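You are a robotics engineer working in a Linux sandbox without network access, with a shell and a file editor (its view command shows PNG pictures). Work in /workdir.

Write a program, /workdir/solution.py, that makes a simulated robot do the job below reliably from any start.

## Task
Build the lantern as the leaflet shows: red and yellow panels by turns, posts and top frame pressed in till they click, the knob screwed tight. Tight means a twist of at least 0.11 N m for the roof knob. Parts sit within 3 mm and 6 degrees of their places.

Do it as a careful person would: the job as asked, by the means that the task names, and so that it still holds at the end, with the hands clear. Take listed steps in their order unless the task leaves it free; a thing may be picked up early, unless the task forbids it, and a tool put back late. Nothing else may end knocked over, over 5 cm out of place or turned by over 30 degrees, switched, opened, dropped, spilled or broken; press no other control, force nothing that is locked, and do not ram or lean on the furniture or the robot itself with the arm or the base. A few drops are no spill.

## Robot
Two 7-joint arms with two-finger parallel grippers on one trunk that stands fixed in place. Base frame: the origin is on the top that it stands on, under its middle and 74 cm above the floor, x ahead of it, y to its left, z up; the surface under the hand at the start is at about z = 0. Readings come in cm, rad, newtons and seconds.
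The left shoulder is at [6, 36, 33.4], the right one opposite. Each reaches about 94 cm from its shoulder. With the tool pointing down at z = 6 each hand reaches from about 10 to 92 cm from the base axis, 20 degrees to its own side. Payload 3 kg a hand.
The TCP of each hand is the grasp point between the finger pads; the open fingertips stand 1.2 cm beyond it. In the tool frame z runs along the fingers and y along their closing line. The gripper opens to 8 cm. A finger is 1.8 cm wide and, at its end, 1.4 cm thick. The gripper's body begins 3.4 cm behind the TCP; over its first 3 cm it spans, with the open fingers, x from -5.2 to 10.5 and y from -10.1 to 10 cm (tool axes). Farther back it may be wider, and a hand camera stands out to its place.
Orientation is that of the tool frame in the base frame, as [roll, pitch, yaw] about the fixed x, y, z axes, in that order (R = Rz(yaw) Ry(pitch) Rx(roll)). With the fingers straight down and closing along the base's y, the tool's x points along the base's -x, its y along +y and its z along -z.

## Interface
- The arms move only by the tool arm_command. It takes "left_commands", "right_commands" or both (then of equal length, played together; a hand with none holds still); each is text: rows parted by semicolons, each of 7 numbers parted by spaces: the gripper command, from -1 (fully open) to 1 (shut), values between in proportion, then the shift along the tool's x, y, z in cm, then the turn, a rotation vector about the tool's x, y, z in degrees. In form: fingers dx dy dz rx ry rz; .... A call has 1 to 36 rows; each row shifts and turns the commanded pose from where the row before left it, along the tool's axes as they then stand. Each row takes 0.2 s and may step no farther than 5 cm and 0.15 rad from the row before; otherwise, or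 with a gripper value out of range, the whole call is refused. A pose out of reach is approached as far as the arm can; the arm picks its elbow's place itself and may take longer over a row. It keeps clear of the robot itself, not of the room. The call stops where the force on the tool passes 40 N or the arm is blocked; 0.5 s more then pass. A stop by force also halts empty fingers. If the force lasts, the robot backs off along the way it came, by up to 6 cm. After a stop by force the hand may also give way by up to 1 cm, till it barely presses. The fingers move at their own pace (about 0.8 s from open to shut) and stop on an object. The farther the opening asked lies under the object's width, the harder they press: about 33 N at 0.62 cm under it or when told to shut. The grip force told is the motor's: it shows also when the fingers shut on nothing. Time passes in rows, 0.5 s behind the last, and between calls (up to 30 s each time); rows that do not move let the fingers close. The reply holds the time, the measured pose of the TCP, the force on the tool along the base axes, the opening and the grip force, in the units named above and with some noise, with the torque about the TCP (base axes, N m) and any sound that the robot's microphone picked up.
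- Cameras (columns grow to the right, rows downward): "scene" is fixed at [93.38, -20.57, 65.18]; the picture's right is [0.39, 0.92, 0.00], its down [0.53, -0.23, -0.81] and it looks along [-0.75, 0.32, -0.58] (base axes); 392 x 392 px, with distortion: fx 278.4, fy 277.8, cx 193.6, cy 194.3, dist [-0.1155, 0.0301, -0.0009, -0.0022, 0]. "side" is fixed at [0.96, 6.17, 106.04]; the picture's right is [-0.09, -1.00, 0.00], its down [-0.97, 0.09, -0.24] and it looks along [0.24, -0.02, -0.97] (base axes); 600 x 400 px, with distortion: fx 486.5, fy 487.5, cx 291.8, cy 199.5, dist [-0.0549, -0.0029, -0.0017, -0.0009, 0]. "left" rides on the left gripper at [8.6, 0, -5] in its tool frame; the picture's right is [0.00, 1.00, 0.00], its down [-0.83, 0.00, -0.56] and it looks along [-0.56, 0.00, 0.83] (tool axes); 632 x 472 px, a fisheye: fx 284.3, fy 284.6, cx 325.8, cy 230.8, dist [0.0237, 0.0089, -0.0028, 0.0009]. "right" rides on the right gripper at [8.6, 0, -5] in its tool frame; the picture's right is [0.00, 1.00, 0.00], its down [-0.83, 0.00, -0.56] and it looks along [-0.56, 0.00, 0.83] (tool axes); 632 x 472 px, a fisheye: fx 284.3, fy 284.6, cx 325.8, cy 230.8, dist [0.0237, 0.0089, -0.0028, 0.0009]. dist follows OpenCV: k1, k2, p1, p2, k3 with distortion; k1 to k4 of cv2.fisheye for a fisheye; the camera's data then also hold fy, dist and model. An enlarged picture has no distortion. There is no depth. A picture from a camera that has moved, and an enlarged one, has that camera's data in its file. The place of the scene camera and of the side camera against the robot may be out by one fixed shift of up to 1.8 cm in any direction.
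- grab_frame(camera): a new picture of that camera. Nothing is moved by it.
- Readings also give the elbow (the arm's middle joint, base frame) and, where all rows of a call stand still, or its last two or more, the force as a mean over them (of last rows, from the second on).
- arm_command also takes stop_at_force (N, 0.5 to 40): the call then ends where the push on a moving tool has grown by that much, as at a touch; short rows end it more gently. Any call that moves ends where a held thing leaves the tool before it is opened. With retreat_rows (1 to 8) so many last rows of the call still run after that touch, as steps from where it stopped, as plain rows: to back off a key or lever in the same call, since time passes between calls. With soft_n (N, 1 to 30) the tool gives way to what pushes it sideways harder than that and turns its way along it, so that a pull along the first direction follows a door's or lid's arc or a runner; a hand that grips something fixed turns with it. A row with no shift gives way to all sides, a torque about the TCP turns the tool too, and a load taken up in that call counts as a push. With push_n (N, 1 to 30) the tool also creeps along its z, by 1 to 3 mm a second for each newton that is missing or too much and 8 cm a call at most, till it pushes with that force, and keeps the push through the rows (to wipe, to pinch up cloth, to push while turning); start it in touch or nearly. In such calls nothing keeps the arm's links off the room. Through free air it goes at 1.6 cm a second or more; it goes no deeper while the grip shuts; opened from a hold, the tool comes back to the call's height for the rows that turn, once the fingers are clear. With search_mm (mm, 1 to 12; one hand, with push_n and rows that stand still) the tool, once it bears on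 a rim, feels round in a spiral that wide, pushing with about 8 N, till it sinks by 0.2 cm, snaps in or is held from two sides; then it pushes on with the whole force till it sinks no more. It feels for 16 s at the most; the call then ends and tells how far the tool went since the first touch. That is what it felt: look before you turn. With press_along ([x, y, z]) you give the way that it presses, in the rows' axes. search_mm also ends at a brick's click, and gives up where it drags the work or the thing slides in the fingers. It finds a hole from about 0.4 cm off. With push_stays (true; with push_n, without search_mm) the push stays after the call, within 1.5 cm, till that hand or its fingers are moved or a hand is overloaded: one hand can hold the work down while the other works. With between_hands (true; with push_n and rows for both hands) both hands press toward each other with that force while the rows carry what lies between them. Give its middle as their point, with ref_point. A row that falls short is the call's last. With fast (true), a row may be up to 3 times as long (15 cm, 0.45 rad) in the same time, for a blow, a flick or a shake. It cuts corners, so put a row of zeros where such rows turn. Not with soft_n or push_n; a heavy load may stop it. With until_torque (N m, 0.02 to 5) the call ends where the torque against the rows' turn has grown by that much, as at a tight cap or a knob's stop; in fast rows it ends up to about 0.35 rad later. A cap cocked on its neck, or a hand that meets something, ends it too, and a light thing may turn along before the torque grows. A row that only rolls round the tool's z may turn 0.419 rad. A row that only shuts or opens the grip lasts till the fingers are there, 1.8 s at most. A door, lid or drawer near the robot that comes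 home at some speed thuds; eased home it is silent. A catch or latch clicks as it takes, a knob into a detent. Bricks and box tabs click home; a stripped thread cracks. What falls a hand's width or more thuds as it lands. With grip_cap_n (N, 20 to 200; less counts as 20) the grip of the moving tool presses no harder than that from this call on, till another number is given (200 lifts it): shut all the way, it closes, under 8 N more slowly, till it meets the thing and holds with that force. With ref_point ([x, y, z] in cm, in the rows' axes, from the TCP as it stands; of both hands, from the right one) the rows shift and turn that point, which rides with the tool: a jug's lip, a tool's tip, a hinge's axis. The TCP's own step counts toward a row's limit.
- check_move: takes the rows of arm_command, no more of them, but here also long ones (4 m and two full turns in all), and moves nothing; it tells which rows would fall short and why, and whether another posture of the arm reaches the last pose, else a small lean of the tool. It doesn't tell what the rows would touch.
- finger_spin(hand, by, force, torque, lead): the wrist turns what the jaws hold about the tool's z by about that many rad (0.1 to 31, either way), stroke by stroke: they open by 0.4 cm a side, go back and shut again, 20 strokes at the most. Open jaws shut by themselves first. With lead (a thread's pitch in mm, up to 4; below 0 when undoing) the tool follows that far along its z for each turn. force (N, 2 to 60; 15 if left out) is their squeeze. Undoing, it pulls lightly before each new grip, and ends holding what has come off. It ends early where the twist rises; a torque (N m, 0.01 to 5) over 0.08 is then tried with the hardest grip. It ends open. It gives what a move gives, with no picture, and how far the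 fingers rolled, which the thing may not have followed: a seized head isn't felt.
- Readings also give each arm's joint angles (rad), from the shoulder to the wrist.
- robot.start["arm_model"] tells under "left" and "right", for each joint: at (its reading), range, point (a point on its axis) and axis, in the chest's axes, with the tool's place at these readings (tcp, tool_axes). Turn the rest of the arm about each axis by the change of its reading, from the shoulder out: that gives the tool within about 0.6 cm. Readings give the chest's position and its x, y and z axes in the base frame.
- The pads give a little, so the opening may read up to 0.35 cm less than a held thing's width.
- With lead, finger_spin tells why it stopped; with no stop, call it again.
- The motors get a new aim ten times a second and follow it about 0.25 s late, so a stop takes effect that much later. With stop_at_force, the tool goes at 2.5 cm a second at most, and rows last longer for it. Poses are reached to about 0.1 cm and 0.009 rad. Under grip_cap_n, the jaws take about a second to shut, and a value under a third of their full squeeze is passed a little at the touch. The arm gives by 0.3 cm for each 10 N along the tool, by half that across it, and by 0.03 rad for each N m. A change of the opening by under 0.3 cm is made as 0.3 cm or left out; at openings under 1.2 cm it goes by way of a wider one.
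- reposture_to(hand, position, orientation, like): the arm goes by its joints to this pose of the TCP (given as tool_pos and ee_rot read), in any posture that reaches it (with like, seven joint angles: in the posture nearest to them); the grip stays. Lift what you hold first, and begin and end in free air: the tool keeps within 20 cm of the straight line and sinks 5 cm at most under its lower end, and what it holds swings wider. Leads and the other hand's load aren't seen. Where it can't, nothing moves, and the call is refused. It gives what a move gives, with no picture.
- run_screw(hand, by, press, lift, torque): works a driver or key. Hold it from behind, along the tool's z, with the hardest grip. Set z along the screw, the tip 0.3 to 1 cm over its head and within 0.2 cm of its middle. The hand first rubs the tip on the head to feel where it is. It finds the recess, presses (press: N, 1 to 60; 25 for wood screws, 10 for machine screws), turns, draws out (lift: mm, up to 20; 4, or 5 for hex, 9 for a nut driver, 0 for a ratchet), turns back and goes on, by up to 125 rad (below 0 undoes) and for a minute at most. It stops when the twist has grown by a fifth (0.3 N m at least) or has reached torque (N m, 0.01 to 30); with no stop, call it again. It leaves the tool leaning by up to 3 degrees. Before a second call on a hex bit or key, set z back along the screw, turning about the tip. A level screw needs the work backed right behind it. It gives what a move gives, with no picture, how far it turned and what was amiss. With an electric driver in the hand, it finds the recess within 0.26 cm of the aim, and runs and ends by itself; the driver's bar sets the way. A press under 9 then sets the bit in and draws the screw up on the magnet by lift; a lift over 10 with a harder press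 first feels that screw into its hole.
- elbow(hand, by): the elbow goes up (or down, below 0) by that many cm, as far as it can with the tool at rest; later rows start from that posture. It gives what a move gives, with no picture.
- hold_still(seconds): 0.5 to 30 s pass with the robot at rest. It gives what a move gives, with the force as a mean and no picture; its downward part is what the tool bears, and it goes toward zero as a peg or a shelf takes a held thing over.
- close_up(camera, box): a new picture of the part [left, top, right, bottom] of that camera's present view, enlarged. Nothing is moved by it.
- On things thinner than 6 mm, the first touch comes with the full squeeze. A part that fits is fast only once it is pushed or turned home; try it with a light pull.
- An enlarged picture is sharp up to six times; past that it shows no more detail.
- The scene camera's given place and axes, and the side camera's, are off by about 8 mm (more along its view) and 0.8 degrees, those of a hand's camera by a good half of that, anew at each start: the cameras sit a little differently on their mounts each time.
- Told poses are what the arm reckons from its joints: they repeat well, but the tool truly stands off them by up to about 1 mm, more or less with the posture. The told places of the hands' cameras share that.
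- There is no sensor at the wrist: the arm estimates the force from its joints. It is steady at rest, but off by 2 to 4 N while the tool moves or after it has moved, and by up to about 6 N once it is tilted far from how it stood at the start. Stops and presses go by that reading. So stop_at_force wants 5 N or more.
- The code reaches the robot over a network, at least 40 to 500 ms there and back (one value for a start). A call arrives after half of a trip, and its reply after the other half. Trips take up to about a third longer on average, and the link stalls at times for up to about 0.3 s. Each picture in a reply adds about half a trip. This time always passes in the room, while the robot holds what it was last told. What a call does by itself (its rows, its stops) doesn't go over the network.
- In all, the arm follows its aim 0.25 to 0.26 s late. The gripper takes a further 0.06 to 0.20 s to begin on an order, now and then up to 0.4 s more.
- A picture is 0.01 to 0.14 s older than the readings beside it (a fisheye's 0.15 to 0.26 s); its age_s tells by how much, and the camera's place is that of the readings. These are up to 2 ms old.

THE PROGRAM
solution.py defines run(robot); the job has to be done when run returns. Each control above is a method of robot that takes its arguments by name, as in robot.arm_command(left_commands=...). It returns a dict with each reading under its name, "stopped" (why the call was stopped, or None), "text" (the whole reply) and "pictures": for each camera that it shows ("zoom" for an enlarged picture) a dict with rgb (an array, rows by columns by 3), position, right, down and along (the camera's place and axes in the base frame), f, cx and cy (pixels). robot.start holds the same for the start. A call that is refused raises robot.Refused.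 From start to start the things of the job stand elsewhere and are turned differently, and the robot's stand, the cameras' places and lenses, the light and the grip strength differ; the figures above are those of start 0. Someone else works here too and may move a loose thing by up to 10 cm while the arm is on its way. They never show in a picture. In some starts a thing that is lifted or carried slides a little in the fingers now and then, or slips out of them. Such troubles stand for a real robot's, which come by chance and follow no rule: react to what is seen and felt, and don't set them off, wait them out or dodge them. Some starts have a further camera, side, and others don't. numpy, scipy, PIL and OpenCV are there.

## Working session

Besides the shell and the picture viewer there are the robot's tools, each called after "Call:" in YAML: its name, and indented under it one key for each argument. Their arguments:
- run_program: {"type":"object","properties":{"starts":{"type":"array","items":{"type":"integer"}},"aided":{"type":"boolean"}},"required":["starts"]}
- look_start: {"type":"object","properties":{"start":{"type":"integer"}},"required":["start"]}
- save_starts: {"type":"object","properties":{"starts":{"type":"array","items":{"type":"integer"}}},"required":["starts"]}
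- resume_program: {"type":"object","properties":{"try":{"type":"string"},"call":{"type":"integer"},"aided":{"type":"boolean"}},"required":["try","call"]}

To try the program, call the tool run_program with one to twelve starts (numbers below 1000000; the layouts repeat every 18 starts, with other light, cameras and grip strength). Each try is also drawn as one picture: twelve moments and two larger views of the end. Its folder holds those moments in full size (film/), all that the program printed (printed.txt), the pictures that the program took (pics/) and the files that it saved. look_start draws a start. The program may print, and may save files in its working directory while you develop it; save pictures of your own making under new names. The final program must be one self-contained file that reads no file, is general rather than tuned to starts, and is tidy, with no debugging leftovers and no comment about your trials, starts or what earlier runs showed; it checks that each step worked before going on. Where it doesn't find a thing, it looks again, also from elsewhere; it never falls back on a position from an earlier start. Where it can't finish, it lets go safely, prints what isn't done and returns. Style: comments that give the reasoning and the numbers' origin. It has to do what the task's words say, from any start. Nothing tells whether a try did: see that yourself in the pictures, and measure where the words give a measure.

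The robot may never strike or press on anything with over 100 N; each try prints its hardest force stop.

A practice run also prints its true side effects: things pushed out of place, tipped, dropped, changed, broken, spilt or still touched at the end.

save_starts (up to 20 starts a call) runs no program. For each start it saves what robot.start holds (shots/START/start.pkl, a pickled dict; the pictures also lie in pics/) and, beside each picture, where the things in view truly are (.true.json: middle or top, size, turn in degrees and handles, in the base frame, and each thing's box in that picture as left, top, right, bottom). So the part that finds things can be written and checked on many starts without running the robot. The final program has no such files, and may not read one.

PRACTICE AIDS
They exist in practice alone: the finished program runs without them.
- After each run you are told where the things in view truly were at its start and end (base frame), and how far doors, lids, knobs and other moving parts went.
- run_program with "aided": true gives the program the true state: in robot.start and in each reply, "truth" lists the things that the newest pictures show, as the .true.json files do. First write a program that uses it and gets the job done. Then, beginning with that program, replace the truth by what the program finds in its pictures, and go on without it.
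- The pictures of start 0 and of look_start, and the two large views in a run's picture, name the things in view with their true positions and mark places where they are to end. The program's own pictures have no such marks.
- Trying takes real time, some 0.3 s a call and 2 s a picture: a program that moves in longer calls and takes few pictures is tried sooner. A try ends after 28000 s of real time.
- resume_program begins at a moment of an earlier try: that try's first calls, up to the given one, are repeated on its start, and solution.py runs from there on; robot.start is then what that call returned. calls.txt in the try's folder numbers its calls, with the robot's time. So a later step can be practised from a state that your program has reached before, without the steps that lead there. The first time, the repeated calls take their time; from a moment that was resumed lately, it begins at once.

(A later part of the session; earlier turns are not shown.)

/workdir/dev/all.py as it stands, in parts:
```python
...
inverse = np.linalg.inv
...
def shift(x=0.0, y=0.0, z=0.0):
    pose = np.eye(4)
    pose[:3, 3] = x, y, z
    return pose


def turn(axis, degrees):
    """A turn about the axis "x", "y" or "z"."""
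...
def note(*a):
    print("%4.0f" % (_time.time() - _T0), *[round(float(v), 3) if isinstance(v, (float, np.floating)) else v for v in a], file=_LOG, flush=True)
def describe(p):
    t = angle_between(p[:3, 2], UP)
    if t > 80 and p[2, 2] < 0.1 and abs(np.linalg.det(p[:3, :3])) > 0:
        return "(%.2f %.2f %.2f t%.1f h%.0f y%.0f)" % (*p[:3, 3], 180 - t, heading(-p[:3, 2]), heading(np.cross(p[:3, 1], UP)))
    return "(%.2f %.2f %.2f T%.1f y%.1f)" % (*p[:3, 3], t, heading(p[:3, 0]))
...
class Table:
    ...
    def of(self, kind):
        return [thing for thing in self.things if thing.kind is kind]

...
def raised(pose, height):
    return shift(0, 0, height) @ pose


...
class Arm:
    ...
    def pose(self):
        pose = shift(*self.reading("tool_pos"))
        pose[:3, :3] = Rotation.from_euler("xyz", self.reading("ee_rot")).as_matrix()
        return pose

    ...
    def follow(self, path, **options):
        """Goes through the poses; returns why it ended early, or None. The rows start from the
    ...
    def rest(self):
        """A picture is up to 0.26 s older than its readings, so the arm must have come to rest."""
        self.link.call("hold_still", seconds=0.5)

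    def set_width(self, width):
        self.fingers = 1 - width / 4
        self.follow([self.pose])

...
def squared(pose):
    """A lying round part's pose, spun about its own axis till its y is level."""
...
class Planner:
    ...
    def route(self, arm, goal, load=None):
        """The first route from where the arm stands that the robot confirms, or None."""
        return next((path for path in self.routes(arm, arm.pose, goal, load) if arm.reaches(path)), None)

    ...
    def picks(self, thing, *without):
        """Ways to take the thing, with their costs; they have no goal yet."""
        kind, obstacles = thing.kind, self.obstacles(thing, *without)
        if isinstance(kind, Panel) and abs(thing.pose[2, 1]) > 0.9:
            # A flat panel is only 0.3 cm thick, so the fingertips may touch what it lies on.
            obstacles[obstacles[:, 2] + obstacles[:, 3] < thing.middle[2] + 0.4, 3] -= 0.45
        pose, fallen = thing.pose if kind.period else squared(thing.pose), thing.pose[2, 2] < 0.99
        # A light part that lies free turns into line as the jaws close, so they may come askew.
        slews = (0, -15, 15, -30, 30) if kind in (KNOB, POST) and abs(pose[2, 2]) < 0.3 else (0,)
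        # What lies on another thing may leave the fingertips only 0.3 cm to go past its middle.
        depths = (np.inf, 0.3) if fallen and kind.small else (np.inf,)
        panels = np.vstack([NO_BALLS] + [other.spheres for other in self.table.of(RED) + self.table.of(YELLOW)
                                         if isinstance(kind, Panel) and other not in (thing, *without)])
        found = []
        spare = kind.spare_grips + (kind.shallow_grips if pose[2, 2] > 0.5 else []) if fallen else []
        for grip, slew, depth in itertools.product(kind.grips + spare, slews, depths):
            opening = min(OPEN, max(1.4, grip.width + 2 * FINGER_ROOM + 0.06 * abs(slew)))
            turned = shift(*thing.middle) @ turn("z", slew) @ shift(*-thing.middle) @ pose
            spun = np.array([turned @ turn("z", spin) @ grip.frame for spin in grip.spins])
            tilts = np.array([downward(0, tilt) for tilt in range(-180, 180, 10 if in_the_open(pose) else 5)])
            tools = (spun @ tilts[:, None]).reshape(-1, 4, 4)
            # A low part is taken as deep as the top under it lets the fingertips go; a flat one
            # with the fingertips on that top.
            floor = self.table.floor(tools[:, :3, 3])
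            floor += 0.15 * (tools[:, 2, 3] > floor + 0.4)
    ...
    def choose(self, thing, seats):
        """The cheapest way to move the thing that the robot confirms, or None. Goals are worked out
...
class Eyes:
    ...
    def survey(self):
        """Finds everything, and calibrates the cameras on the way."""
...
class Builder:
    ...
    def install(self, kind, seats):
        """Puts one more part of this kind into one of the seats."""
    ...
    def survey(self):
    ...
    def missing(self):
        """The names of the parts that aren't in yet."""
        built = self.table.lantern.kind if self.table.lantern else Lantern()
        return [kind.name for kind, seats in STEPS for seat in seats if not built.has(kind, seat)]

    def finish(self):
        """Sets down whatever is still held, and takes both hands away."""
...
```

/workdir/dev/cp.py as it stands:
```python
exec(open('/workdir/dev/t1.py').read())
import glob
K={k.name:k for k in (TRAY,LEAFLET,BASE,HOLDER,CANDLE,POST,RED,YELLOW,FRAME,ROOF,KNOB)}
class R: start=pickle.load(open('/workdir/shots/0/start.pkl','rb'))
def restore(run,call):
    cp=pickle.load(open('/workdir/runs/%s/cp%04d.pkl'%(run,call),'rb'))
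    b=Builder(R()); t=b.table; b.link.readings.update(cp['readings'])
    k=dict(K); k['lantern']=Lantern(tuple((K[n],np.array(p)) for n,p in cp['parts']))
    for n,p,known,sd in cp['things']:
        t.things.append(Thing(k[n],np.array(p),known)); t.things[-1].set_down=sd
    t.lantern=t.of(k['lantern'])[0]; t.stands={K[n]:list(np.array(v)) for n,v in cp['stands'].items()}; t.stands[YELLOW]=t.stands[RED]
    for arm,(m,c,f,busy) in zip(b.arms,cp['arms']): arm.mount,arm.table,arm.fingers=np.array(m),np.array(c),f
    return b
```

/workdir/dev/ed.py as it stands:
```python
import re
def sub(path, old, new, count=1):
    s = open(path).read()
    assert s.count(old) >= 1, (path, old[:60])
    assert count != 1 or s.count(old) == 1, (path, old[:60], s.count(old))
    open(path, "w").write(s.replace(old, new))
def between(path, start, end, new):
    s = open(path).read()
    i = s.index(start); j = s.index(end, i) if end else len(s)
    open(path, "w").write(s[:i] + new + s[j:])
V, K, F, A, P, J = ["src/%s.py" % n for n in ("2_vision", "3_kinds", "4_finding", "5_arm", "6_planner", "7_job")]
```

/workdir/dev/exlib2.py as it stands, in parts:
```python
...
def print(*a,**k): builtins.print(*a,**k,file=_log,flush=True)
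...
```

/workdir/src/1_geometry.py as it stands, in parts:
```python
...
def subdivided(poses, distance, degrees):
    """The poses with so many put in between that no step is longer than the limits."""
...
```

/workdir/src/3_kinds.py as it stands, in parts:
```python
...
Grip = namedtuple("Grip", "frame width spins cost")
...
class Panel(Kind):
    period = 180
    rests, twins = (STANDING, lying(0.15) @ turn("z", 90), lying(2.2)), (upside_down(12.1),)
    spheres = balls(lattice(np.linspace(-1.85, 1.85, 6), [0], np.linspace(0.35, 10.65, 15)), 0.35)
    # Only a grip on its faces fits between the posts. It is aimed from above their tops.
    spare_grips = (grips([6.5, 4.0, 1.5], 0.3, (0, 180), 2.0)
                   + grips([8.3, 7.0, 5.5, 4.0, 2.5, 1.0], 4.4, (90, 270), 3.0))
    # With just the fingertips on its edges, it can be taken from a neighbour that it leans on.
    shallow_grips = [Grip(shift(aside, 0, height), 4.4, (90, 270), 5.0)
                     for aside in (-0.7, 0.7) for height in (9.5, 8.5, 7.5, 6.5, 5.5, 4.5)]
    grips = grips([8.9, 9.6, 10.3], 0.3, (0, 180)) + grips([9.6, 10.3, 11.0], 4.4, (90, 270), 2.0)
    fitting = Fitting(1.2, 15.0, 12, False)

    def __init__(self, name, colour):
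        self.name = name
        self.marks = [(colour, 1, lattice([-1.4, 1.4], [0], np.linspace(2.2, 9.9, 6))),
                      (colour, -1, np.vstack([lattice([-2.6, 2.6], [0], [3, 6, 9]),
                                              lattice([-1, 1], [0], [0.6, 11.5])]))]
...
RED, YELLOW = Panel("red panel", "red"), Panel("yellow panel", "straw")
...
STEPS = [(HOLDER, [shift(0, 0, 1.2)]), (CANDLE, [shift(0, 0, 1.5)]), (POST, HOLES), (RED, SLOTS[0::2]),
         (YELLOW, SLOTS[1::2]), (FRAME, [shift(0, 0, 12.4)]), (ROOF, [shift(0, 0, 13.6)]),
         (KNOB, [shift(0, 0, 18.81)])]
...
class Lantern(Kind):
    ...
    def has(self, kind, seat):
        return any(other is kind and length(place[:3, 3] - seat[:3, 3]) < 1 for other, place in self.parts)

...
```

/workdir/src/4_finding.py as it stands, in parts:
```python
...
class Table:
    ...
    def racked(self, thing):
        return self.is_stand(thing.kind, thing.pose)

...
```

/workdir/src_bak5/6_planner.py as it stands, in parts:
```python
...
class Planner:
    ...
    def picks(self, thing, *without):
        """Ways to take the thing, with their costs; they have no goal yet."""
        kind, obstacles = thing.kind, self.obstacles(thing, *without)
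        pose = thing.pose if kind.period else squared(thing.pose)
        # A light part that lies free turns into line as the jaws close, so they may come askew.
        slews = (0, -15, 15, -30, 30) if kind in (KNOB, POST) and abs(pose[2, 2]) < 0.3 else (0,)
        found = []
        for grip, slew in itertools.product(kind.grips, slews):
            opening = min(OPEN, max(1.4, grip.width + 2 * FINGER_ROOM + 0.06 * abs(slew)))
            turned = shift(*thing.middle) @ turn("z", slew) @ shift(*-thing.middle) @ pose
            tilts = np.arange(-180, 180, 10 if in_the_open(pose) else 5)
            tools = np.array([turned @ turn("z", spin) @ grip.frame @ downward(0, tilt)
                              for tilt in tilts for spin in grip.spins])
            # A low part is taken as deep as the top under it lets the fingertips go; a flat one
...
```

```bash
cd /workdir && cat src/5_arm.py
```

```text
# ------------------------------------------------------------------------------------------------
# The hand's shape, and the arms
# ------------------------------------------------------------------------------------------------

OPEN = 8.0
SHOULDER_HEIGHT = 33.4
# The robot's fixed parts: the two arm pedestals with their shoulders, and the mast with its foot
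# and bracket.
PEDESTALS = np.vstack([balls(lattice([6], [-36, 36], np.arange(3, 36, 4)), 8.0),
                       balls(lattice([1], [-36, 36], [3, 8]), 8.0),
                       balls(lattice([6], [-36, 36], [SHOULDER_HEIGHT - 2]), 12.1)])
MAST = np.vstack([balls(lattice([0], [0], [2, 3]), 5.6), balls(lattice([0], [0], [7]), 3.5),
                  balls(lattice(np.arange(-9, 3, 1.5), [-1.5, 1.5], [10]), 2.0),
                  balls(np.linspace([-2.4, 0, 12], [-9.3, 1.3, 60], 25), 3.0)])


def downward(yaw, pitch=0.0):
    """Fingers down and camera toward -x, then pitched so that the camera rises, then yawed."""
    return turn("z", yaw) @ turn("y", 180 + pitch)


def hand_boxes(width):
    """The hand as boxes in the tool frame: rows of middle and half size."""
    inner = width / 2
    spans = [(-1.7, 1.7, -10.2, 10.2, -5.0, -3.4), (-2.3, 2.3, -10.2, 10.2, -10.3, -5.0),      # palm
             (-5.2, -2.3, -1.7, 1.7, -8.5, -4.5), (2.3, 7.5, -1.5, 1.5, -10.3, -6.5),          # bracket
             (7.5, 11.0, -1.5, 1.5, -8.5, -4.4), (-4.4, 4.4, -4.4, 4.4, -18.0, -10.3)]         # camera, flange
    for near, far, low, high in ((0.0, 1.4, -0.9, 1.2), (0.1, 2.0, -2.0, -0.9), (0.3, 2.6, -3.4, -2.0)):
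        spans += [(-0.9, 0.9, inner + near, inner + far, low, high),
                  (-0.9, 0.9, -inner - far, -inner - near, low, high)]
    spans = np.array(spans, np.float32)
    return (spans[:, ::2] + spans[:, 1::2]) / 2, (spans[:, 1::2] - spans[:, ::2]) / 2


def finger_spheres(width):
    return np.array([[x, side * (width / 2 + out), z, 0.7] for side in (-1, 1) for x in (-0.35, 0.35)
                     for out, z in ((0.7, 0.6), (0.7, -0.3), (1.2, -1.2), (1.7, -2.1), (1.9, -3.0))])


def hand_gaps(tools, width, spheres):
    """For each tool pose the least distance from the hand to the spheres; at most 10."""
    gaps = np.full(len(tools), 10.0)
    for k in range(0, len(tools), 50):
        batch = tools[k:k + 50]
        near = spheres[(length(spheres[:, None, :3] - batch[:, :3, 3]).min(1) < 22 + spheres[:, 3])]
        if len(near):
            local = apply(inverse(batch), near[:, :3]).astype(np.float32)
            for middle, half in zip(*hand_boxes(width)):
                outside = np.maximum(np.abs(local - middle) - half, 0)
                gaps[k:k + 50] = np.minimum(gaps[k:k + 50], (np.sqrt(np.einsum("ijk,ijk->ij", outside, outside))
                                                             - near[:, 3]).min(1))
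    return gaps


def pedestal_room(tools):
    """How much nearer to its pedestals the robot would let the hand come. Its own guard keeps the
    palm 14.5 cm from their axes, and the camera 12.7 cm."""
    points = apply(tools, np.array([[0, -6, -5.1], [0, 0, -5.1], [0, 6, -5.1], [8.6, 0, -7.1]]))
    distances = np.hypot(points[..., 0] - 6, np.abs(points[..., 1]) - 36)
    return (np.where(points[..., 2] < 50, distances, 30) - [14.5, 14.5, 14.5, 12.7]).min(1)


def low_corners(tools, width):
    """For each tool pose the lowest corner of each of the hand's boxes."""
    middles, halves = hand_boxes(width)
    local = middles - np.sign(tools[:, None, 2, :3]) * halves
    return np.einsum("nij,nkj->nki", tools[:, :3, :3], local) + tools[:, None, :3, 3]


def sphere_gap(these, those):
    if not len(these) or not len(those):
        return np.inf
    return (cdist(these[:, :3], those[:, :3]) - these[:, 3:] - those[:, 3]).min()


def raised(pose, height):
    return shift(0, 0, height) @ pose


def backed(tool, distance):
    """The tool pose drawn back, halfway between straight up and along its fingers."""
    return shift(*distance * unit(UP - tool[:3, 2])) @ tool


def rows_through(poses, fingers):
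    """The command rows that lead through the poses."""
    steps = [step_between(np.eye(4), inverse(a) @ b) for a, b in zip(poses, poses[1:])]
    return [" ".join(f"{v:.4f}" for v in (fingers, *step[:3], *np.degrees(step[3:]))) for step in steps]


class Link:
    """The line to the robot. It keeps the newest readings and counts the clicks heard."""

    def __init__(self, robot):
        self.robot, self.readings, self.clicks = robot, dict(robot.start), 0

    def call(self, control, **arguments):
        reply = getattr(self.robot, control)(**arguments)
        self.readings.update(reply)
        self.count = getattr(self, "count", 0) + 1; watch(control, arguments, reply)  #DEV
        if control != "check_move" and (reply["stopped"] or "heard" in reply["text"] or "reach" in reply["text"]): note("   !", self.count, control, [r[:110] for r in reply["text"].splitlines() if r.startswith(("stopped", "heard")) or "reach" in r])  #DEV
        self.clicks += any(row.startswith("heard") and ("snap" in row or "click" in row)
                           for row in reply["text"].splitlines())
        return reply


class Arm:
    # Ranges (rad) of the joints that limit this job: elbow, wrist pitch and wrist roll.
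    ELBOW, PITCH, ROLL = (0.105, 3.037), (-0.576, 3.124), (-3.648, 2.077)

    def __init__(self, link, name):
        self.link, self.name = link, name
        self.side = 1 if name == "left" else -1
        self.shoulder = np.array([6.0, 36.0 * self.side, SHOULDER_HEIGHT])
        self.fingers = -1.0
        self.way_back = []      # the poses by which it came into a tight place, last first
        self.mount, self.table = np.zeros(6), None
        self.lens = View(link.robot.start["pictures"][name], self.mount)
        self.camera = inverse(self.pose) @ self.lens.told

    def reading(self, name):
        return np.array(self.link.readings[f"{self.name}_{name}"], float)

    @property
    def pose(self):
        pose = shift(*self.reading("tool_pos"))
        pose[:3, :3] = Rotation.from_euler("xyz", self.reading("ee_rot")).as_matrix()
        return pose

    @property
    def width(self):
        return float(self.reading("gripper_width"))

    @property
    def shut(self):
        return self.fingers == 1

    # ---- kinematics; the link lengths are those of robot.start["arm_model"]

    @property
    def spheres(self):
        """The arm as it stands, from the shoulder to the fingers."""
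        flange = self.pose @ shift(0, 0, -20.7)
        wrist = flange @ turn("z", self.side * np.degrees(self.reading("joint angles")[6])) @ shift(8.8)
        bones = [self.shoulder, self.reading("elbow"), wrist[:3, 3], flange[:3, 3], apply(self.pose, -12 * UP[None])[0]]
        palm = apply(self.pose, np.vstack([lattice([0], [-8, -4, 0, 4, 8], [-6.5]), [[9, 0, -6.5], [0, 0, -2]]]))
        return np.vstack([balls(np.linspace(a, b, 6), 6.0) for a, b in zip(bones, bones[1:])]
                         + [balls(palm, 3.0), moved_balls(self.pose, finger_spheres(self.width))])

    def postures(self, tools):
        """The easiest posture for each tool pose: its strain (infinite if there is none), the
        wrist's roll, and points along the wrist and forearm. With the roll given, the other joints
        follow in closed form, so all rolls are tried."""
        rolls = np.linspace(*self.ROLL, 67)[1:-1]
        wrists = tools[:, None] @ np.array([shift(0, 0, -20.7) @ turn("z", self.side * np.degrees(roll)) @ shift(8.8)
                                            for roll in rolls])
        axes, centres = wrists[..., :3, :3], wrists[..., :3, 3]
        x, y, z = np.einsum("nkij,nki->jnk", axes, self.shoulder - centres)
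        upper, fore = np.hypot(8.25, 31.6), np.hypot(8.25, 38.4)
        with np.errstate(invalid="ignore"):
            elbow = (np.arctan(8.25 / 31.6) + np.arctan(8.25 / 38.4)
                     + np.arccos((x * x + y * y + z * z - upper ** 2 - fore ** 2) / (2 * upper * fore)))
            out = 8.25 * (1 - np.cos(elbow)) + 31.6 * np.sin(elbow)
            back = -8.25 * np.sin(elbow) - 31.6 * np.cos(elbow) - 38.4
            twist = -np.arcsin(y / out)
        pitch = (np.arctan2(out * np.cos(twist), back) - np.arctan2(x, z) + 1.5) % (2 * np.pi) - 1.5
        across = 8.25 * np.cos(twist)
        local = np.stack([across * np.cos(pitch) + 38.4 * np.sin(pitch), -8.25 * np.sin(twist),
                          across * np.sin(pitch) - 38.4 * np.cos(pitch)], -1)
        elbows = centres + np.einsum("nkij,nkj->nki", axes, local)
        rise = (elbows[..., 2] - SHOULDER_HEIGHT) / upper
        spare = np.minimum.reduce([self.ELBOW[1] - elbow, elbow - 0.6, pitch - self.PITCH[0], self.PITCH[1] - pitch,
                                   np.broadcast_to(np.minimum(rolls - self.ROLL[0], self.ROLL[1] - rolls), x.shape),
                                   rise + 0.1])
        strain = 3 * np.clip(1 - spare / 0.4, 0, 1) ** 2 + 0.4 * twist ** 2 + 0.6 * (1 - rise)
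        strain = np.where(spare > 0, strain, np.inf)
        best = np.arange(len(tools)), np.argmin(strain, 1)
        wrist, flange = centres[best], apply(tools, -20.7 * UP[None])[:, 0]
        links = [flange, (flange + wrist) / 2] + [wrist + part * (elbows[best] - wrist) for part in (0, 0.15, 0.3, 0.5)]
        links.append(wrist - 6.0 * self.side * axes[best][:, :, 1])     # the forearm holds the wrist from one side
        return strain[best], rolls[best[1]], np.nan_to_num(np.stack(links, 1))

    def attitude(self, pose, roll):
        """The pose as position, lean and yaw. The yaw counts on past a half turn as the wrist's roll
        does, so that going straight between two attitudes never crosses the roll's end stop."""
        axis = np.cross(-UP, pose[:3, 2])
        lean = unit(axis) * np.radians(angle_between(-UP, pose[:3, 2]))
        yaw = heading(Rotation.from_rotvec(-lean).apply(-pose[:3, 0]))
        expected = heading(pose[:3, 3] - self.shoulder) + self.side * np.degrees(roll)
        return np.r_[pose[:3, 3], lean, expected + wrapped(yaw - expected)]

    def swing(self, start, goal, roll=None):
        """Poses from start to goal, turning the way round that the wrist allows."""
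        rolls = self.postures(np.array([start, goal]))[1]
        first, last = self.attitude(start, rolls[0] if roll is None else roll), self.attitude(goal, rolls[1])
        steps = 1 + int(max(abs(last[6] - first[6]) / 40, np.degrees(length(last[3:6] - first[3:6])) / 25))
        return [nudged(downward(key[6]), key[:6]) for key in np.linspace(first, last, steps + 1)[1:]]

    # ---- moving

    def reaches(self, path):
        """Asks the robot, whose own reckoning of its joints and its body has the last word."""
        try:
            rows = ";".join(rows_through([self.pose, *path], self.fingers))
            return "fall short" not in self.link.call("check_move", **{f"{self.name}_commands": rows})["text"]
        except self.link.robot.Refused:
            return False

    def follow(self, path, **options):
        """Goes through the poses; returns why it ended early, or None. The rows start from the
        measured pose, so each move also takes out the error that the one before left."""
        rows = rows_through(subdivided([self.pose, *path], 4.5, 7.5), self.fingers)
        for k in range(0, len(rows), 36):
            reply = self.link.call("arm_command", **{f"{self.name}_commands": ";".join(rows[k:k + 36])}, **options)
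            if reply["stopped"] or "out of reach" in reply["text"]:
                return reply["stopped"] or "out of reach"
        return None

    def roll_room(self):
        """How far the wrist can still roll clockwise, in degrees, keeping 40 from its end stop."""
        roll = self.reading("joint angles")[6]
        return np.degrees(roll - self.ROLL[0] if self.side > 0 else self.ROLL[1] - roll) - 40

    def roll(self, degrees, pace=22, pause=0, **options):
        """Rolls round the tool's axis by `pace` degrees a row, after a pause of so many rows.
        Returns how far the hand has turned clockwise, and whether it was stopped."""
        count, start = 1 + int(abs(degrees) / pace), heading(self.pose[:3, 0])
        rows = [f"{self.fingers:.4f} 0 0 0 0 0 {angle:.4f}" for angle in [0] * pause + [degrees / count] * count]
        reply = self.link.call("arm_command", **{f"{self.name}_commands": ";".join(rows)}, **options)
        return degrees / 2 + wrapped(start - heading(self.pose[:3, 0]) - degrees / 2), bool(reply["stopped"])

    def snatch(self, distance):
        """Draws the hand back along its fingers in a single fast row."""
        row = f"{self.fingers:.4f} 0 0 {-distance:.4f} 0 0 0"
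        self.link.call("arm_command", **{f"{self.name}_commands": row}, fast=True)

    def is_at(self, pose):
        error = step_between(self.pose, pose)
        return length(error[:3]) < 1.5 and length(error[3:]) < 0.1

    def settle(self, pose, within=0.035):
        """Joint friction leaves a move up to 0.1 cm aside. That repeats when the hand comes down
        the same way again, so it can be taken out, and stays out as the hand goes on down.
        Returns why the arm was stopped on the way, or None."""
        for _ in range(4):
            error = step_between(self.pose, pose)
            note("    settle", error)  #DEV
            if length(error[:2]) < within and length(error[3:]) < 0.006:
                break
            stopped = self.follow([raised(pose, 1.0), pose])
            if stopped and stopped != "out of reach":
                return stopped
        return None

    @property
    def twisted(self):
        """Passing near its own shoulder, the arm swings its elbow out sideways and leaves it there."""
        return abs(self.reading("joint angles")[2]) > 0.6

    def reposture(self, pose):
        """Goes to the pose by the joints, ending with the elbow up. The hand has to be high in free air."""
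        facing = -self.side * np.radians(heading(pose[:3, 3] - self.shoulder))
        like = [facing, 0.0, 0.0, 2.3, 0.0, 1.0, self.postures(pose[None])[1][0]]
        try:
            self.link.call("reposture_to", hand=self.name, position=[float(v) for v in pose[:3, 3]],
                           orientation=[float(v) for v in Rotation.from_matrix(pose[:3, :3]).as_euler("xyz")],
                           like=[float(v) for v in like])
        except self.link.robot.Refused as refusal:
            print(f"The {self.name} arm keeps its posture: {refusal}")

    def rest(self):
        """A picture is up to 0.26 s older than its readings, so the arm must have come to rest."""
        self.link.call("hold_still", seconds=0.5)

    def set_width(self, width):
        self.fingers = 1 - width / 4
        self.follow([self.pose])

    # ---- looking

    def picture(self, reply, name, blockers):
        view = View(reply["pictures"][name], self.mount)
        self.link.pictures = getattr(self.link, "pictures", 0) + 1; view.number, view.truth, view.tool = self.link.pictures, reply.get("truth"), self.pose  #DEV
        view.blockers = np.vstack([moved_balls(self.pose, finger_spheres(self.width)), blockers])
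        view.palm = (self.pose @ turn("y", -68))[:3, 0]     # it begins 70 degrees from the fingers' direction
        return view

    def glance(self, blockers=NO_BALLS):
        return self.picture(self.link.call("grab_frame", camera=self.name), self.name, blockers)

    def zoom(self, points, blockers=NO_BALLS):
        """An enlarged picture that holds the points. It shows at most 50 px to the cm, as the
        models are true only to about 0.03 cm, and at most the sixfold size (a box of 105 px)."""
        local = apply(inverse(self.pose @ self.camera @ nudged(np.eye(4), self.mount)), points)
        pixels, size = self.lens.pixels(local), np.array(self.lens.rgb.shape[1::-1])
        low, high = np.clip(pixels.min(0), 0, size), np.clip(pixels.max(0), 0, size)
        finest = size[0] / 2 * self.lens.picture["f"] / length(local.mean(0)) / 50
        half = np.clip(max((high - low).max() / 2 + 15, finest), 53, 190)
        middle = np.clip((low + high) / 2, half, size - half)
        box = [int(v) for v in (*(middle - half), *(middle + half))]
        return self.picture(self.link.call("close_up", camera=self.name, box=box), "zoom", blockers)
```

```bash
cd /workdir && for d in runs/057_start*; do echo -n "$d: "; grep -m1 "===== red" $d/log.txt | awk '{printf "red %s ", $1}'; grep -m1 "===== top" $d/log.txt | awk '{printf "frame %s ", $1}'; tail -1 $d/log.txt | awk '{printf "end %s\n", $1}'; done; nproc; cat dev/slip.py | head -30
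python3 - <<'E'
exec(open("dev/ed.py").read())
sub(P,'''        spare = kind.spare_grips + (kind.shallow_grips if pose[2, 2] > 0.5 else []) if fallen else []
        for grip, slew, depth in itertools.product(kind.grips + spare, slews, depths):
''','''        trials = list(itertools.product(kind.grips + kind.spare_grips * bool(fallen), slews, depths))
        trials += [(grip, 0, np.inf) for grip in kind.shallow_grips if fallen and pose[2, 2] > 0.5]
        for grip, slew, depth in trials:
''')
E
python3 dev/build.py && python3 /tmp/t2.py 2>&1 | tail -22
```

```text
runs/057_start198: red 774 end 1440
runs/057_start199: red 516 frame 1252 end 2234
runs/057_start200: red 488 frame 960 end 2011
runs/057_start201: red 501 frame 907 end 1752
runs/057_start203: red 437 frame 737 end 1860
runs/057_start204: red 535 frame 1012 end 2023
runs/057_start207: red 730 frame 1227 end 2224
runs/057_start208: red 520 end 1679
runs/057_start210: red 626 frame 1086 end 2109
runs/057_start211: red 480 frame 1007 end 2135
runs/057_start215: red 646 frame 1049 end 2197
runs/057_start221: red 376 frame 638 end 1563
2
exec(open('/workdir/dev/cp.py').read())
import json,re
def load(run,call,count=8):
    "builder at the checkpoint, and the (whole, zoom) pairs taken after it"
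    b=restore(run,call); d='/workdir/runs/'+run
    pics=[p for p in sorted(glob.glob(d+'/pics/*.png'),key=lambda p:int(os.path.basename(p).split('_')[0])) if not os.path.basename(p).startswith('000')]
    out=[]
    for i,p in enumerate(pics[:-1]):
        n,name=os.path.basename(p)[:-4].split('_'); n=int(n)
        m,name2=os.path.basename(pics[i+1])[:-4].split('_')
        if n>call and name in('left','right') and name2=='zoom' and int(m)==n+1 and len(out)<count:
            arm=b.arms[name=='right']; pair=[]
            for q in (p,pics[i+1]):
                meta=json.load(open(q[:-4]+'.json')); meta['rgb']=cv2.imread(q)[...,::-1].copy()
                v=View(meta,arm.mount); v.number=0; v.truth=None
                if not pair: tool=v.told@inverse(arm.camera)
                v.tool=tool; v.blockers=np.vstack([moved_balls(tool,finger_spheres(8)),PEDESTALS,MAST]); v.palm=(tool@turn('y',-68))[:3,0]
                v.colours=colour_maps(v,arm.table); pair.append(v)
            out.append(pair)
    return b,out
def overlay(*a,**k): pass
2957 lines
['/workdir/runs/057_start208/pics/696_left.png', '/workdir/runs/057_start208/pics/700_left.png', '/workdir/runs/057_start208/pics/704_left.png', '/workdir/runs/057_start208/pics/794_left.png', '/workdir/runs/057_start208/pics/798_left.png', '/workdir/runs/057_start208/pics/802_left.png', '/workdir/runs/057_start208/pics/965_left.png', '/workdir/runs/057_start208/pics/970_left.png', '/workdir/runs/057_start208/pics/974_left.png', '/workdir/runs/057_start208/pics/1053_left.png', '/workdir/runs/057_start208/pics/1087_left.png']
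(30.03 30.66 0.00 T0.0 y0.1)
(28.10 31.09 -0.00 T0.0 y-3.2) 0.2382514476776123 ['(18.15 41.41 0.60 T0.0 y86.8)', '(22.35 41.17 0.60 T0.0 y86.8)', '(34.93 40.47 0.60 T0.0 y86.8)', '(26.54 40.94 0.60 T0.0 y86.8)', '(30.73 40.71 0.60 T0.0 y86.8)', '(39.12 40.24 0.60 T0.0 y86.8)'] ['(18.15 41.41 0.60 T0.0 y86.8)', '(22.35 41.17 0.60 T0.0 y86.8)', '(26.54 40.94 0.60 T0.0 y86.8)', '(30.73 40.71 0.60 T0.0 y86.8)', '(34.93 40.47 0.60 T0.0 y86.8)', '(39.12 40.24 0.60 T0.0 y86.8)']
['(35.63 40.31 0.26 T19.0 y90.0)', '(28.17 40.33 0.60 T0.0 y89.9)', '(32.37 40.32 0.60 T0.0 y89.9)', '(40.77 40.30 0.60 T0.0 y89.9)']
0
   2 DRAG 6.4 left (33.84 40.31 9.10 t0.0 h-180 y0) [ 0. 15.  0.]
drag True in the way <x.Thing object at 0x7f99f653df40>
['(19.52 40.40 0.60 T0.0 y90.1)', '(36.89 40.31 0.31 T34.0 y87.5)', '(27.92 40.41 0.60 T0.0 y90.1)', '(32.12 40.41 0.60 T0.0 y90.1)', '(40.52 40.42 0.60 T0.0 y90.1)']
0
   4 DRAG 5.8 left (35.81 40.90 4.78 t60.0 h90 y90) [ 0. 15.  0.]
drag True in the way <x.Thing object at 0x7f99dc8c7750>
```

```bash
cd /workdir && cat > /tmp/t3.py <<'E'
exec(open('/workdir/dev/cp.py').read())
def overlay(*a,**k): pass
for d in (1.5,2.2,3,3.6,4.2,5,6,7):
  for sgn in (1,-1):
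    b=restore('057_start198',908); t=b.table; th=max(t.of(RED),key=lambda x:x.pose[0,3])
    nb=32.37 if sgn>0 else 40.77
    lean=np.degrees(np.arcsin((d-0.3)/11))
    th.pose=shift(nb+sgn*d,40.31,0.3)@turn('y',-sgn*lean)@turn('z',90); th.known=True
    ps=sorted(b.planner.picks(th),key=lambda e:e[0])
    print('d',d,sgn,'lean %.0f'%lean,len(ps),[(round(c,1),describe(w.tool),w.width,inverse(w.hold)[:3,3].round(2)) for c,w in ps[:1]])
    for a in b.arms: a.reaches=lambda path:True
    b.planner.use=lambda arm:None
    b.planner.choose(th,[s for k,ss in STEPS if k is RED for s in ss if not t.lantern.kind.has(RED,s)])
E
python3 /tmp/t3.py 2>&1 | tail -40
```

```text
d 1.5 1 lean 6 0 []
d 1.5 -1 lean 6 0 []
d 2.2 1 lean 10 4 [(np.float64(8.9), '(33.79 40.31 8.79 t0.1 h-0 y-0)', 4.4, array([-0. , -0.7,  8.5]))]
   1 WAY 22.3 left (33.79 40.31 8.79 t0.1 h-0 y180) -> (36.30 40.40 9.02 t10.0 h0 y-180) False 4.4
d 2.2 -1 lean 10 3 [(np.float64(7.4), '(39.35 40.31 8.79 t0.1 h180 y-0)', 4.4, array([0. , 0.7, 8.5]))]
   2 WAY 20.7 left (39.35 40.31 8.79 t0.1 h180 y-0) -> (36.30 40.40 9.02 t10.0 h0 y-180) False 4.4
d 3 1 lean 14 7 [(np.float64(7.1), '(34.21 40.31 7.74 t15.8 h-0 y180)', 4.4, array([-0. , -0.7,  7.5]))]
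   2 WAY 26.6 left (33.96 40.31 8.71 t5.8 h-0 y-0) -> (24.40 40.45 9.10 t20.0 h-0 y-0) False 4.4
d 3 -1 lean 14 5 [(np.float64(7.6), '(39.18 40.31 8.71 t5.8 h180 y180)', 4.4, array([0. , 0.7, 8.5]))]
   3 WAY 21.2 left (39.18 40.31 8.71 t4.2 h0 y-0) -> (36.30 40.40 9.02 t10.0 h0 y-180) False 4.4
d 3.6 1 lean 17 12 [(np.float64(7.0), '(34.09 40.31 8.62 t22.5 h-0 y180)', 4.4, array([-0. , -0.7,  8.5]))]
   4 WAY 26.3 left (33.79 40.31 9.57 t2.5 h-0 y-0) -> (24.40 40.45 10.10 t20.0 h-0 y-0) False 4.4
d 3.6 -1 lean 17 7 [(np.float64(7.3), '(39.35 40.31 9.57 t2.5 h180 y-0)', 4.4, array([0. , 0.7, 9.5]))]
   4 WAY 20.2 left (39.35 40.31 9.57 t2.5 h180 y-0) -> (36.30 40.40 10.02 t20.0 h0 y-180) False 4.4
d 4.2 1 lean 21 13 [(np.float64(7.0), '(34.21 40.31 8.50 t19.2 h-0 y180)', 4.4, array([-0. , -0.7,  8.5]))]
   5 WAY 26.4 left (33.86 40.31 9.43 t0.8 h-180 y-0) -> (24.40 40.45 10.10 t20.0 h-0 y-0) False 4.4
d 4.2 -1 lean 21 6 [(np.float64(6.9), '(39.28 40.31 9.43 t0.8 h0 y-0)', 4.4, array([0. , 0.7, 9.5]))]
   6 WAY 19.8 left (39.28 40.31 9.43 t0.8 h0 y180) -> (36.30 40.40 10.02 t20.0 h0 y0) False 4.4
d 5 1 lean 25 16 [(np.float64(6.7), '(34.37 40.31 8.28 t24.7 h-0 y180)', 4.4, array([-0. , -0.7,  8.5]))]
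   6 WAY 23.9 left (33.94 40.31 9.19 t4.7 h-0 y-0) -> (24.40 40.45 10.10 t30.0 h-0 y-0) False 4.4
d 5 -1 lean 25 9 [(np.float64(6.6), '(39.20 40.31 9.19 t5.3 h0 y180)', 4.4, array([0. , 0.7, 9.5]))]
   7 WAY 23.1 left (39.20 40.31 9.19 t4.7 h180 y180) -> (24.40 40.45 10.10 t30.0 h-0 y-0) False 4.4
d 6 1 lean 31 22 [(np.float64(6.4), '(34.07 40.31 7.40 t18.8 h-0 y180)', 4.4, array([-0. ,  0. ,  8.3]))]
   8 WAY 24.9 left (34.05 40.31 8.79 t1.2 h-180 y-0) -> (24.40 40.45 10.10 t30.0 h-0 y-0) False 4.4
d 6 -1 lean 31 8 [(np.float64(7.5), '(39.07 40.31 7.40 t8.8 h180 y180)', 4.4, array([0. , 0. , 8.3]))]
   9 WAY 23.3 left (39.09 40.31 8.79 t1.2 h0 y180) -> (24.40 40.45 10.10 t30.0 h-0 y-0) False 4.4
d 7 1 lean 38 14 [(np.float64(6.8), '(34.75 40.31 7.47 t12.5 h-0 y180)', 4.4, array([-0. , -0.7,  8.5]))]
d 7 -1 lean 38 4 [(np.float64(8.2), '(38.39 40.31 7.47 t2.5 h180 y180)', 4.4, array([0. , 0.7, 8.5]))]
```

```bash
cd /workdir && grep -n "def racked" -A8 src/4_finding.py; grep -n "def is_stand" -A6 src/4_finding.py
python3 - <<'E'
exec(open("dev/ed.py").read())
sub(K,'''    shallow_grips = [Grip(shift(aside, 0, height), 4.4, (90, 270), 5.0)
                     for aside in (-0.7, 0.7) for height in (9.5, 8.5, 7.5, 6.5, 5.5, 4.5)]''','''    shallow_grips = [Grip(shift(aside, 0, height), 4.4, (90, 270), 10 * aside ** 2)
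                     for aside in (-0.85, -0.6, 0.6, 0.85) for height in (9.5, 8.5, 7.5, 6.5, 5.5, 4.5)]''')
sub(P,'''        pose, fallen = thing.pose if kind.period else squared(thing.pose), thing.pose[2, 2] < 0.99
''','''        pose = thing.pose if kind.period else squared(thing.pose)
        fallen = bool(pose[2, 2] < 0.99 or isinstance(kind, Panel) and not self.table.racked(thing))
''')
sub(P,"kind.spare_grips * bool(fallen)","kind.spare_grips * fallen")
E
python3 dev/build.py && python3 /tmp/t3.py 2>&1 | tail -40 | cut -c1-140
```

```text
401:    def racked(self, thing):
402-        return self.is_stand(thing.kind, thing.pose)
403-
404-    def has_panel_at(self, pose, without):
405-        """Whether a known panel has its painted field where a panel with this pose would."""
406-        return any(length(((place - pose) @ shift(0, 0, 6.1))[:3, 3]) < 1 for thing in self.things
407-                   if thing is not without for kind, place in thing.pieces if isinstance(kind, Panel))
408-
409-    def remember_stand(self, thing):
396:    def is_stand(self, kind, pose):
397-        """Whether a part with this pose stands in a socket or slot of a tray."""
398-        stands = self.stands.get(kind, ())
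399-        return pose[2, 2] > 0.97 and any(length(stand[:3, 3] - pose[:3, 3]) < 1.2 for stand in stands)
400-
401-    def racked(self, thing):
402-        return self.is_stand(thing.kind, thing.pose)
2958 lines
d 1.5 1 lean 6 3 [(np.float64(10.6), '(33.79 40.31 8.84 t3.7 h-0 y-0)', 4.4, array([-0.  , -0.85,  8.5 ]))]
   1 WAY 23.9 left (33.79 40.31 8.84 t3.7 h-0 y180) -> (36.45 40.40 9.02 t10.0 h0 y-180) False 4.4
d 1.5 -1 lean 6 2 [(np.float64(9.6), '(39.35 40.31 8.84 t3.7 h180 y-0)', 4.4, array([0.  , 0.85, 8.5 ]))]
   1 WAY 22.9 left (39.35 40.31 8.84 t3.7 h180 y-0) -> (36.45 40.40 9.02 t10.0 h0 y-180) False 4.4
d 2.2 1 lean 10 10 [(np.float64(9.4), '(34.11 40.31 7.83 t20.1 h-0 y180)', 4.4, array([-0.  , -0.85,  7.5 ]))]
   2 WAY 22.8 left (33.94 40.31 8.82 t10.1 h-0 y180) -> (36.45 40.40 9.02 t20.0 h0 y-180) False 4.4
d 2.2 -1 lean 10 6 [(np.float64(9.3), '(39.37 40.31 9.80 t0.1 h180 y-0)', 4.4, array([0.  , 0.85, 9.5 ]))]
   3 WAY 22.6 left (39.37 40.31 9.80 t0.1 h180 y-0) -> (36.45 40.40 10.02 t10.0 h0 y-180) False 4.4
d 3 1 lean 14 21 [(np.float64(5.9), '(34.11 40.31 7.72 t15.8 h-0 y180)', 4.4, array([-0. , -0.6,  7.5]))]
   4 WAY 25.4 left (33.87 40.31 8.69 t5.8 h-0 y-0) -> (24.30 40.45 9.10 t20.0 h-0 y-0) False 4.4
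d 3 -1 lean 14 14 [(np.float64(6.3), '(39.27 40.31 8.69 t5.8 h180 y180)', 4.4, array([0. , 0.6, 8.5]))]
   5 WAY 19.9 left (39.27 40.31 8.69 t4.2 h0 y-0) -> (36.20 40.40 9.02 t10.0 h0 y-180) False 4.4
d 3.6 1 lean 17 33 [(np.float64(6.1), '(33.99 40.31 8.59 t12.5 h-0 y180)', 4.4, array([-0. , -0.6,  8.5]))]
   6 WAY 23.9 left (33.99 40.31 8.59 t12.5 h-0 y180) -> (24.30 40.45 9.10 t30.0 h-0 y180) False 4.4
d 3.6 -1 lean 17 17 [(np.float64(6.7), '(39.15 40.31 8.59 t2.5 h180 y-0)', 4.4, array([0. , 0.6, 8.5]))]
   7 WAY 19.6 left (39.15 40.31 8.59 t2.5 h180 y-0) -> (36.20 40.40 9.02 t20.0 h0 y-180) False 4.4
d 4.2 1 lean 21 30 [(np.float64(5.7), '(34.12 40.31 8.46 t19.2 h-0 y180)', 4.4, array([-0. , -0.6,  8.5]))]
   8 WAY 24.2 left (34.12 40.31 8.46 t9.2 h-0 y180) -> (24.30 40.45 9.10 t30.0 h-0 y180) False 4.4
d 4.2 -1 lean 21 17 [(np.float64(5.6), '(39.38 40.31 9.40 t0.8 h0 y180)', 4.4, array([0. , 0.6, 9.5]))]
   9 WAY 18.5 left (39.38 40.31 9.40 t0.8 h0 y180) -> (36.20 40.40 10.02 t20.0 h0 y0) False 4.4
d 5 1 lean 25 34 [(np.float64(5.5), '(34.28 40.31 8.24 t24.7 h-0 y180)', 4.4, array([-0. , -0.6,  8.5]))]
  10 WAY 22.5 left (33.85 40.31 9.15 t4.7 h-0 y-0) -> (24.30 40.45 10.10 t30.0 h-0 y-0) False 4.4
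d 5 -1 lean 25 17 [(np.float64(5.3), '(39.29 40.31 9.15 t5.3 h0 y180)', 4.4, array([0. , 0.6, 9.5]))]
  11 WAY 21.7 left (39.29 40.31 9.15 t4.7 h180 y180) -> (24.30 40.45 10.10 t30.0 h-0 y-0) False 4.4
d 6 1 lean 31 39 [(np.float64(5.2), '(34.48 40.31 7.88 t18.8 h-0 y180)', 4.4, array([-0. , -0.6,  8.5]))]
  13 WAY 23.7 left (33.96 40.31 8.74 t1.2 h-180 y-0) -> (24.30 40.45 10.10 t30.0 h-0 y-0) False 4.4
d 6 -1 lean 31 16 [(np.float64(6.2), '(39.18 40.31 8.74 t1.2 h0 y-0)', 4.4, array([0. , 0.6, 9.5]))]
  14 WAY 22.0 left (39.18 40.31 8.74 t1.2 h0 y180) -> (24.30 40.45 10.10 t30.0 h-0 y-0) False 4.4
d 7 1 lean 38 22 [(np.float64(5.5), '(34.67 40.31 7.41 t12.5 h-0 y180)', 4.4, array([-0. , -0.6,  8.5]))]
d 7 -1 lean 38 6 [(np.float64(6.9), '(38.47 40.31 7.41 t2.5 h180 y180)', 4.4, array([0. , 0.6, 8.5]))]
```

```bash
cd /workdir && cp -r src src_bak16 && cat > /tmp/stress.py <<'E'

_pick = Builder.pick
_S = {}
def _stress_pick(self, thing, way):
    _pick(self, thing, way)
    if not isinstance(thing.kind, Panel) or thing.failed or thing.set_down:
        return
    _S["n"] += 1
    if _S["n"] in _S["at"]:
        arm, way, rng = way.arm, self.held, _S["rng"]
        if rng.random() < 0.6:
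            h = rng.uniform(2, 14)
            arm.follow([raised(arm.pose, h)])
        else:
            path = self.planner.route(arm, raised(way.goal, 15) @ inverse(way.hold), (thing, way))
            if path:
                path = subdivided([arm.pose, *path], 2, 5)
                arm.follow(path[1:2 + int(rng.random() * (len(path) - 1))])
        note("FORCED DROP", describe(arm.pose), describe(arm.pose @ way.hold))
        arm.set_width(way.width + 0.6); arm.rest(); arm.set_width(0)
Builder.pick = _stress_pick
def run(robot):
    rng = np.random.default_rng(int(robot.start["pictures"]["left"]["rgb"].sum()))
    _S.update(n=0, rng=rng, at=(int(rng.integers(1, 4)), int(rng.integers(4, 6))))
    builder = Builder(robot)
    try:
        builder.survey()
        for kind, seats in STEPS[:5]:
            for _ in seats:
                builder.install(kind, seats)
        print("PANELS IN")
    except (Unfinished, robot.Refused) as reason:
        print(f"Stopped: {reason}. Not put in: {', '.join(builder.missing())}.")
    builder.finish()
E
grep -n "^STEPS" -A4 src/*.py; grep -n "def subdivided" -A12 src/1_geometry.py; python3 dev/build.py /tmp/stress.py
```

```text
src/3_kinds.py:279:STEPS = [(HOLDER, [shift(0, 0, 1.2)]), (CANDLE, [shift(0, 0, 1.5)]), (POST, HOLES), (RED, SLOTS[0::2]),
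src/3_kinds.py-280-         (YELLOW, SLOTS[1::2]), (FRAME, [shift(0, 0, 12.4)]), (ROOF, [shift(0, 0, 13.6)]),
src/3_kinds.py-281-         (KNOB, [shift(0, 0, 18.81)])]
src/3_kinds.py-282-
src/3_kinds.py-283-
68:def subdivided(poses, distance, degrees):
69-    """The poses with so many put in between that no step is longer than the limits."""
70-    out = [poses[0]]
71-    for start, end in zip(poses, poses[1:]):
72-        step = step_between(start, end)
73-        count = 1 + int(max(length(step[:3]) / distance, np.degrees(length(step[3:])) / degrees))
74-        out += list(nudged(start, np.outer(np.arange(1, count + 1) / count, step)))
75-    return np.array(out)
76-
77-
78-def spread(across, up, tilt, yaw):
79-    """Standard deviations of a step: horizontal and vertical in cm, tilt and yaw in degrees."""
80-    return np.r_[across, across, up, np.radians([tilt, tilt, yaw])]
2992 lines
```

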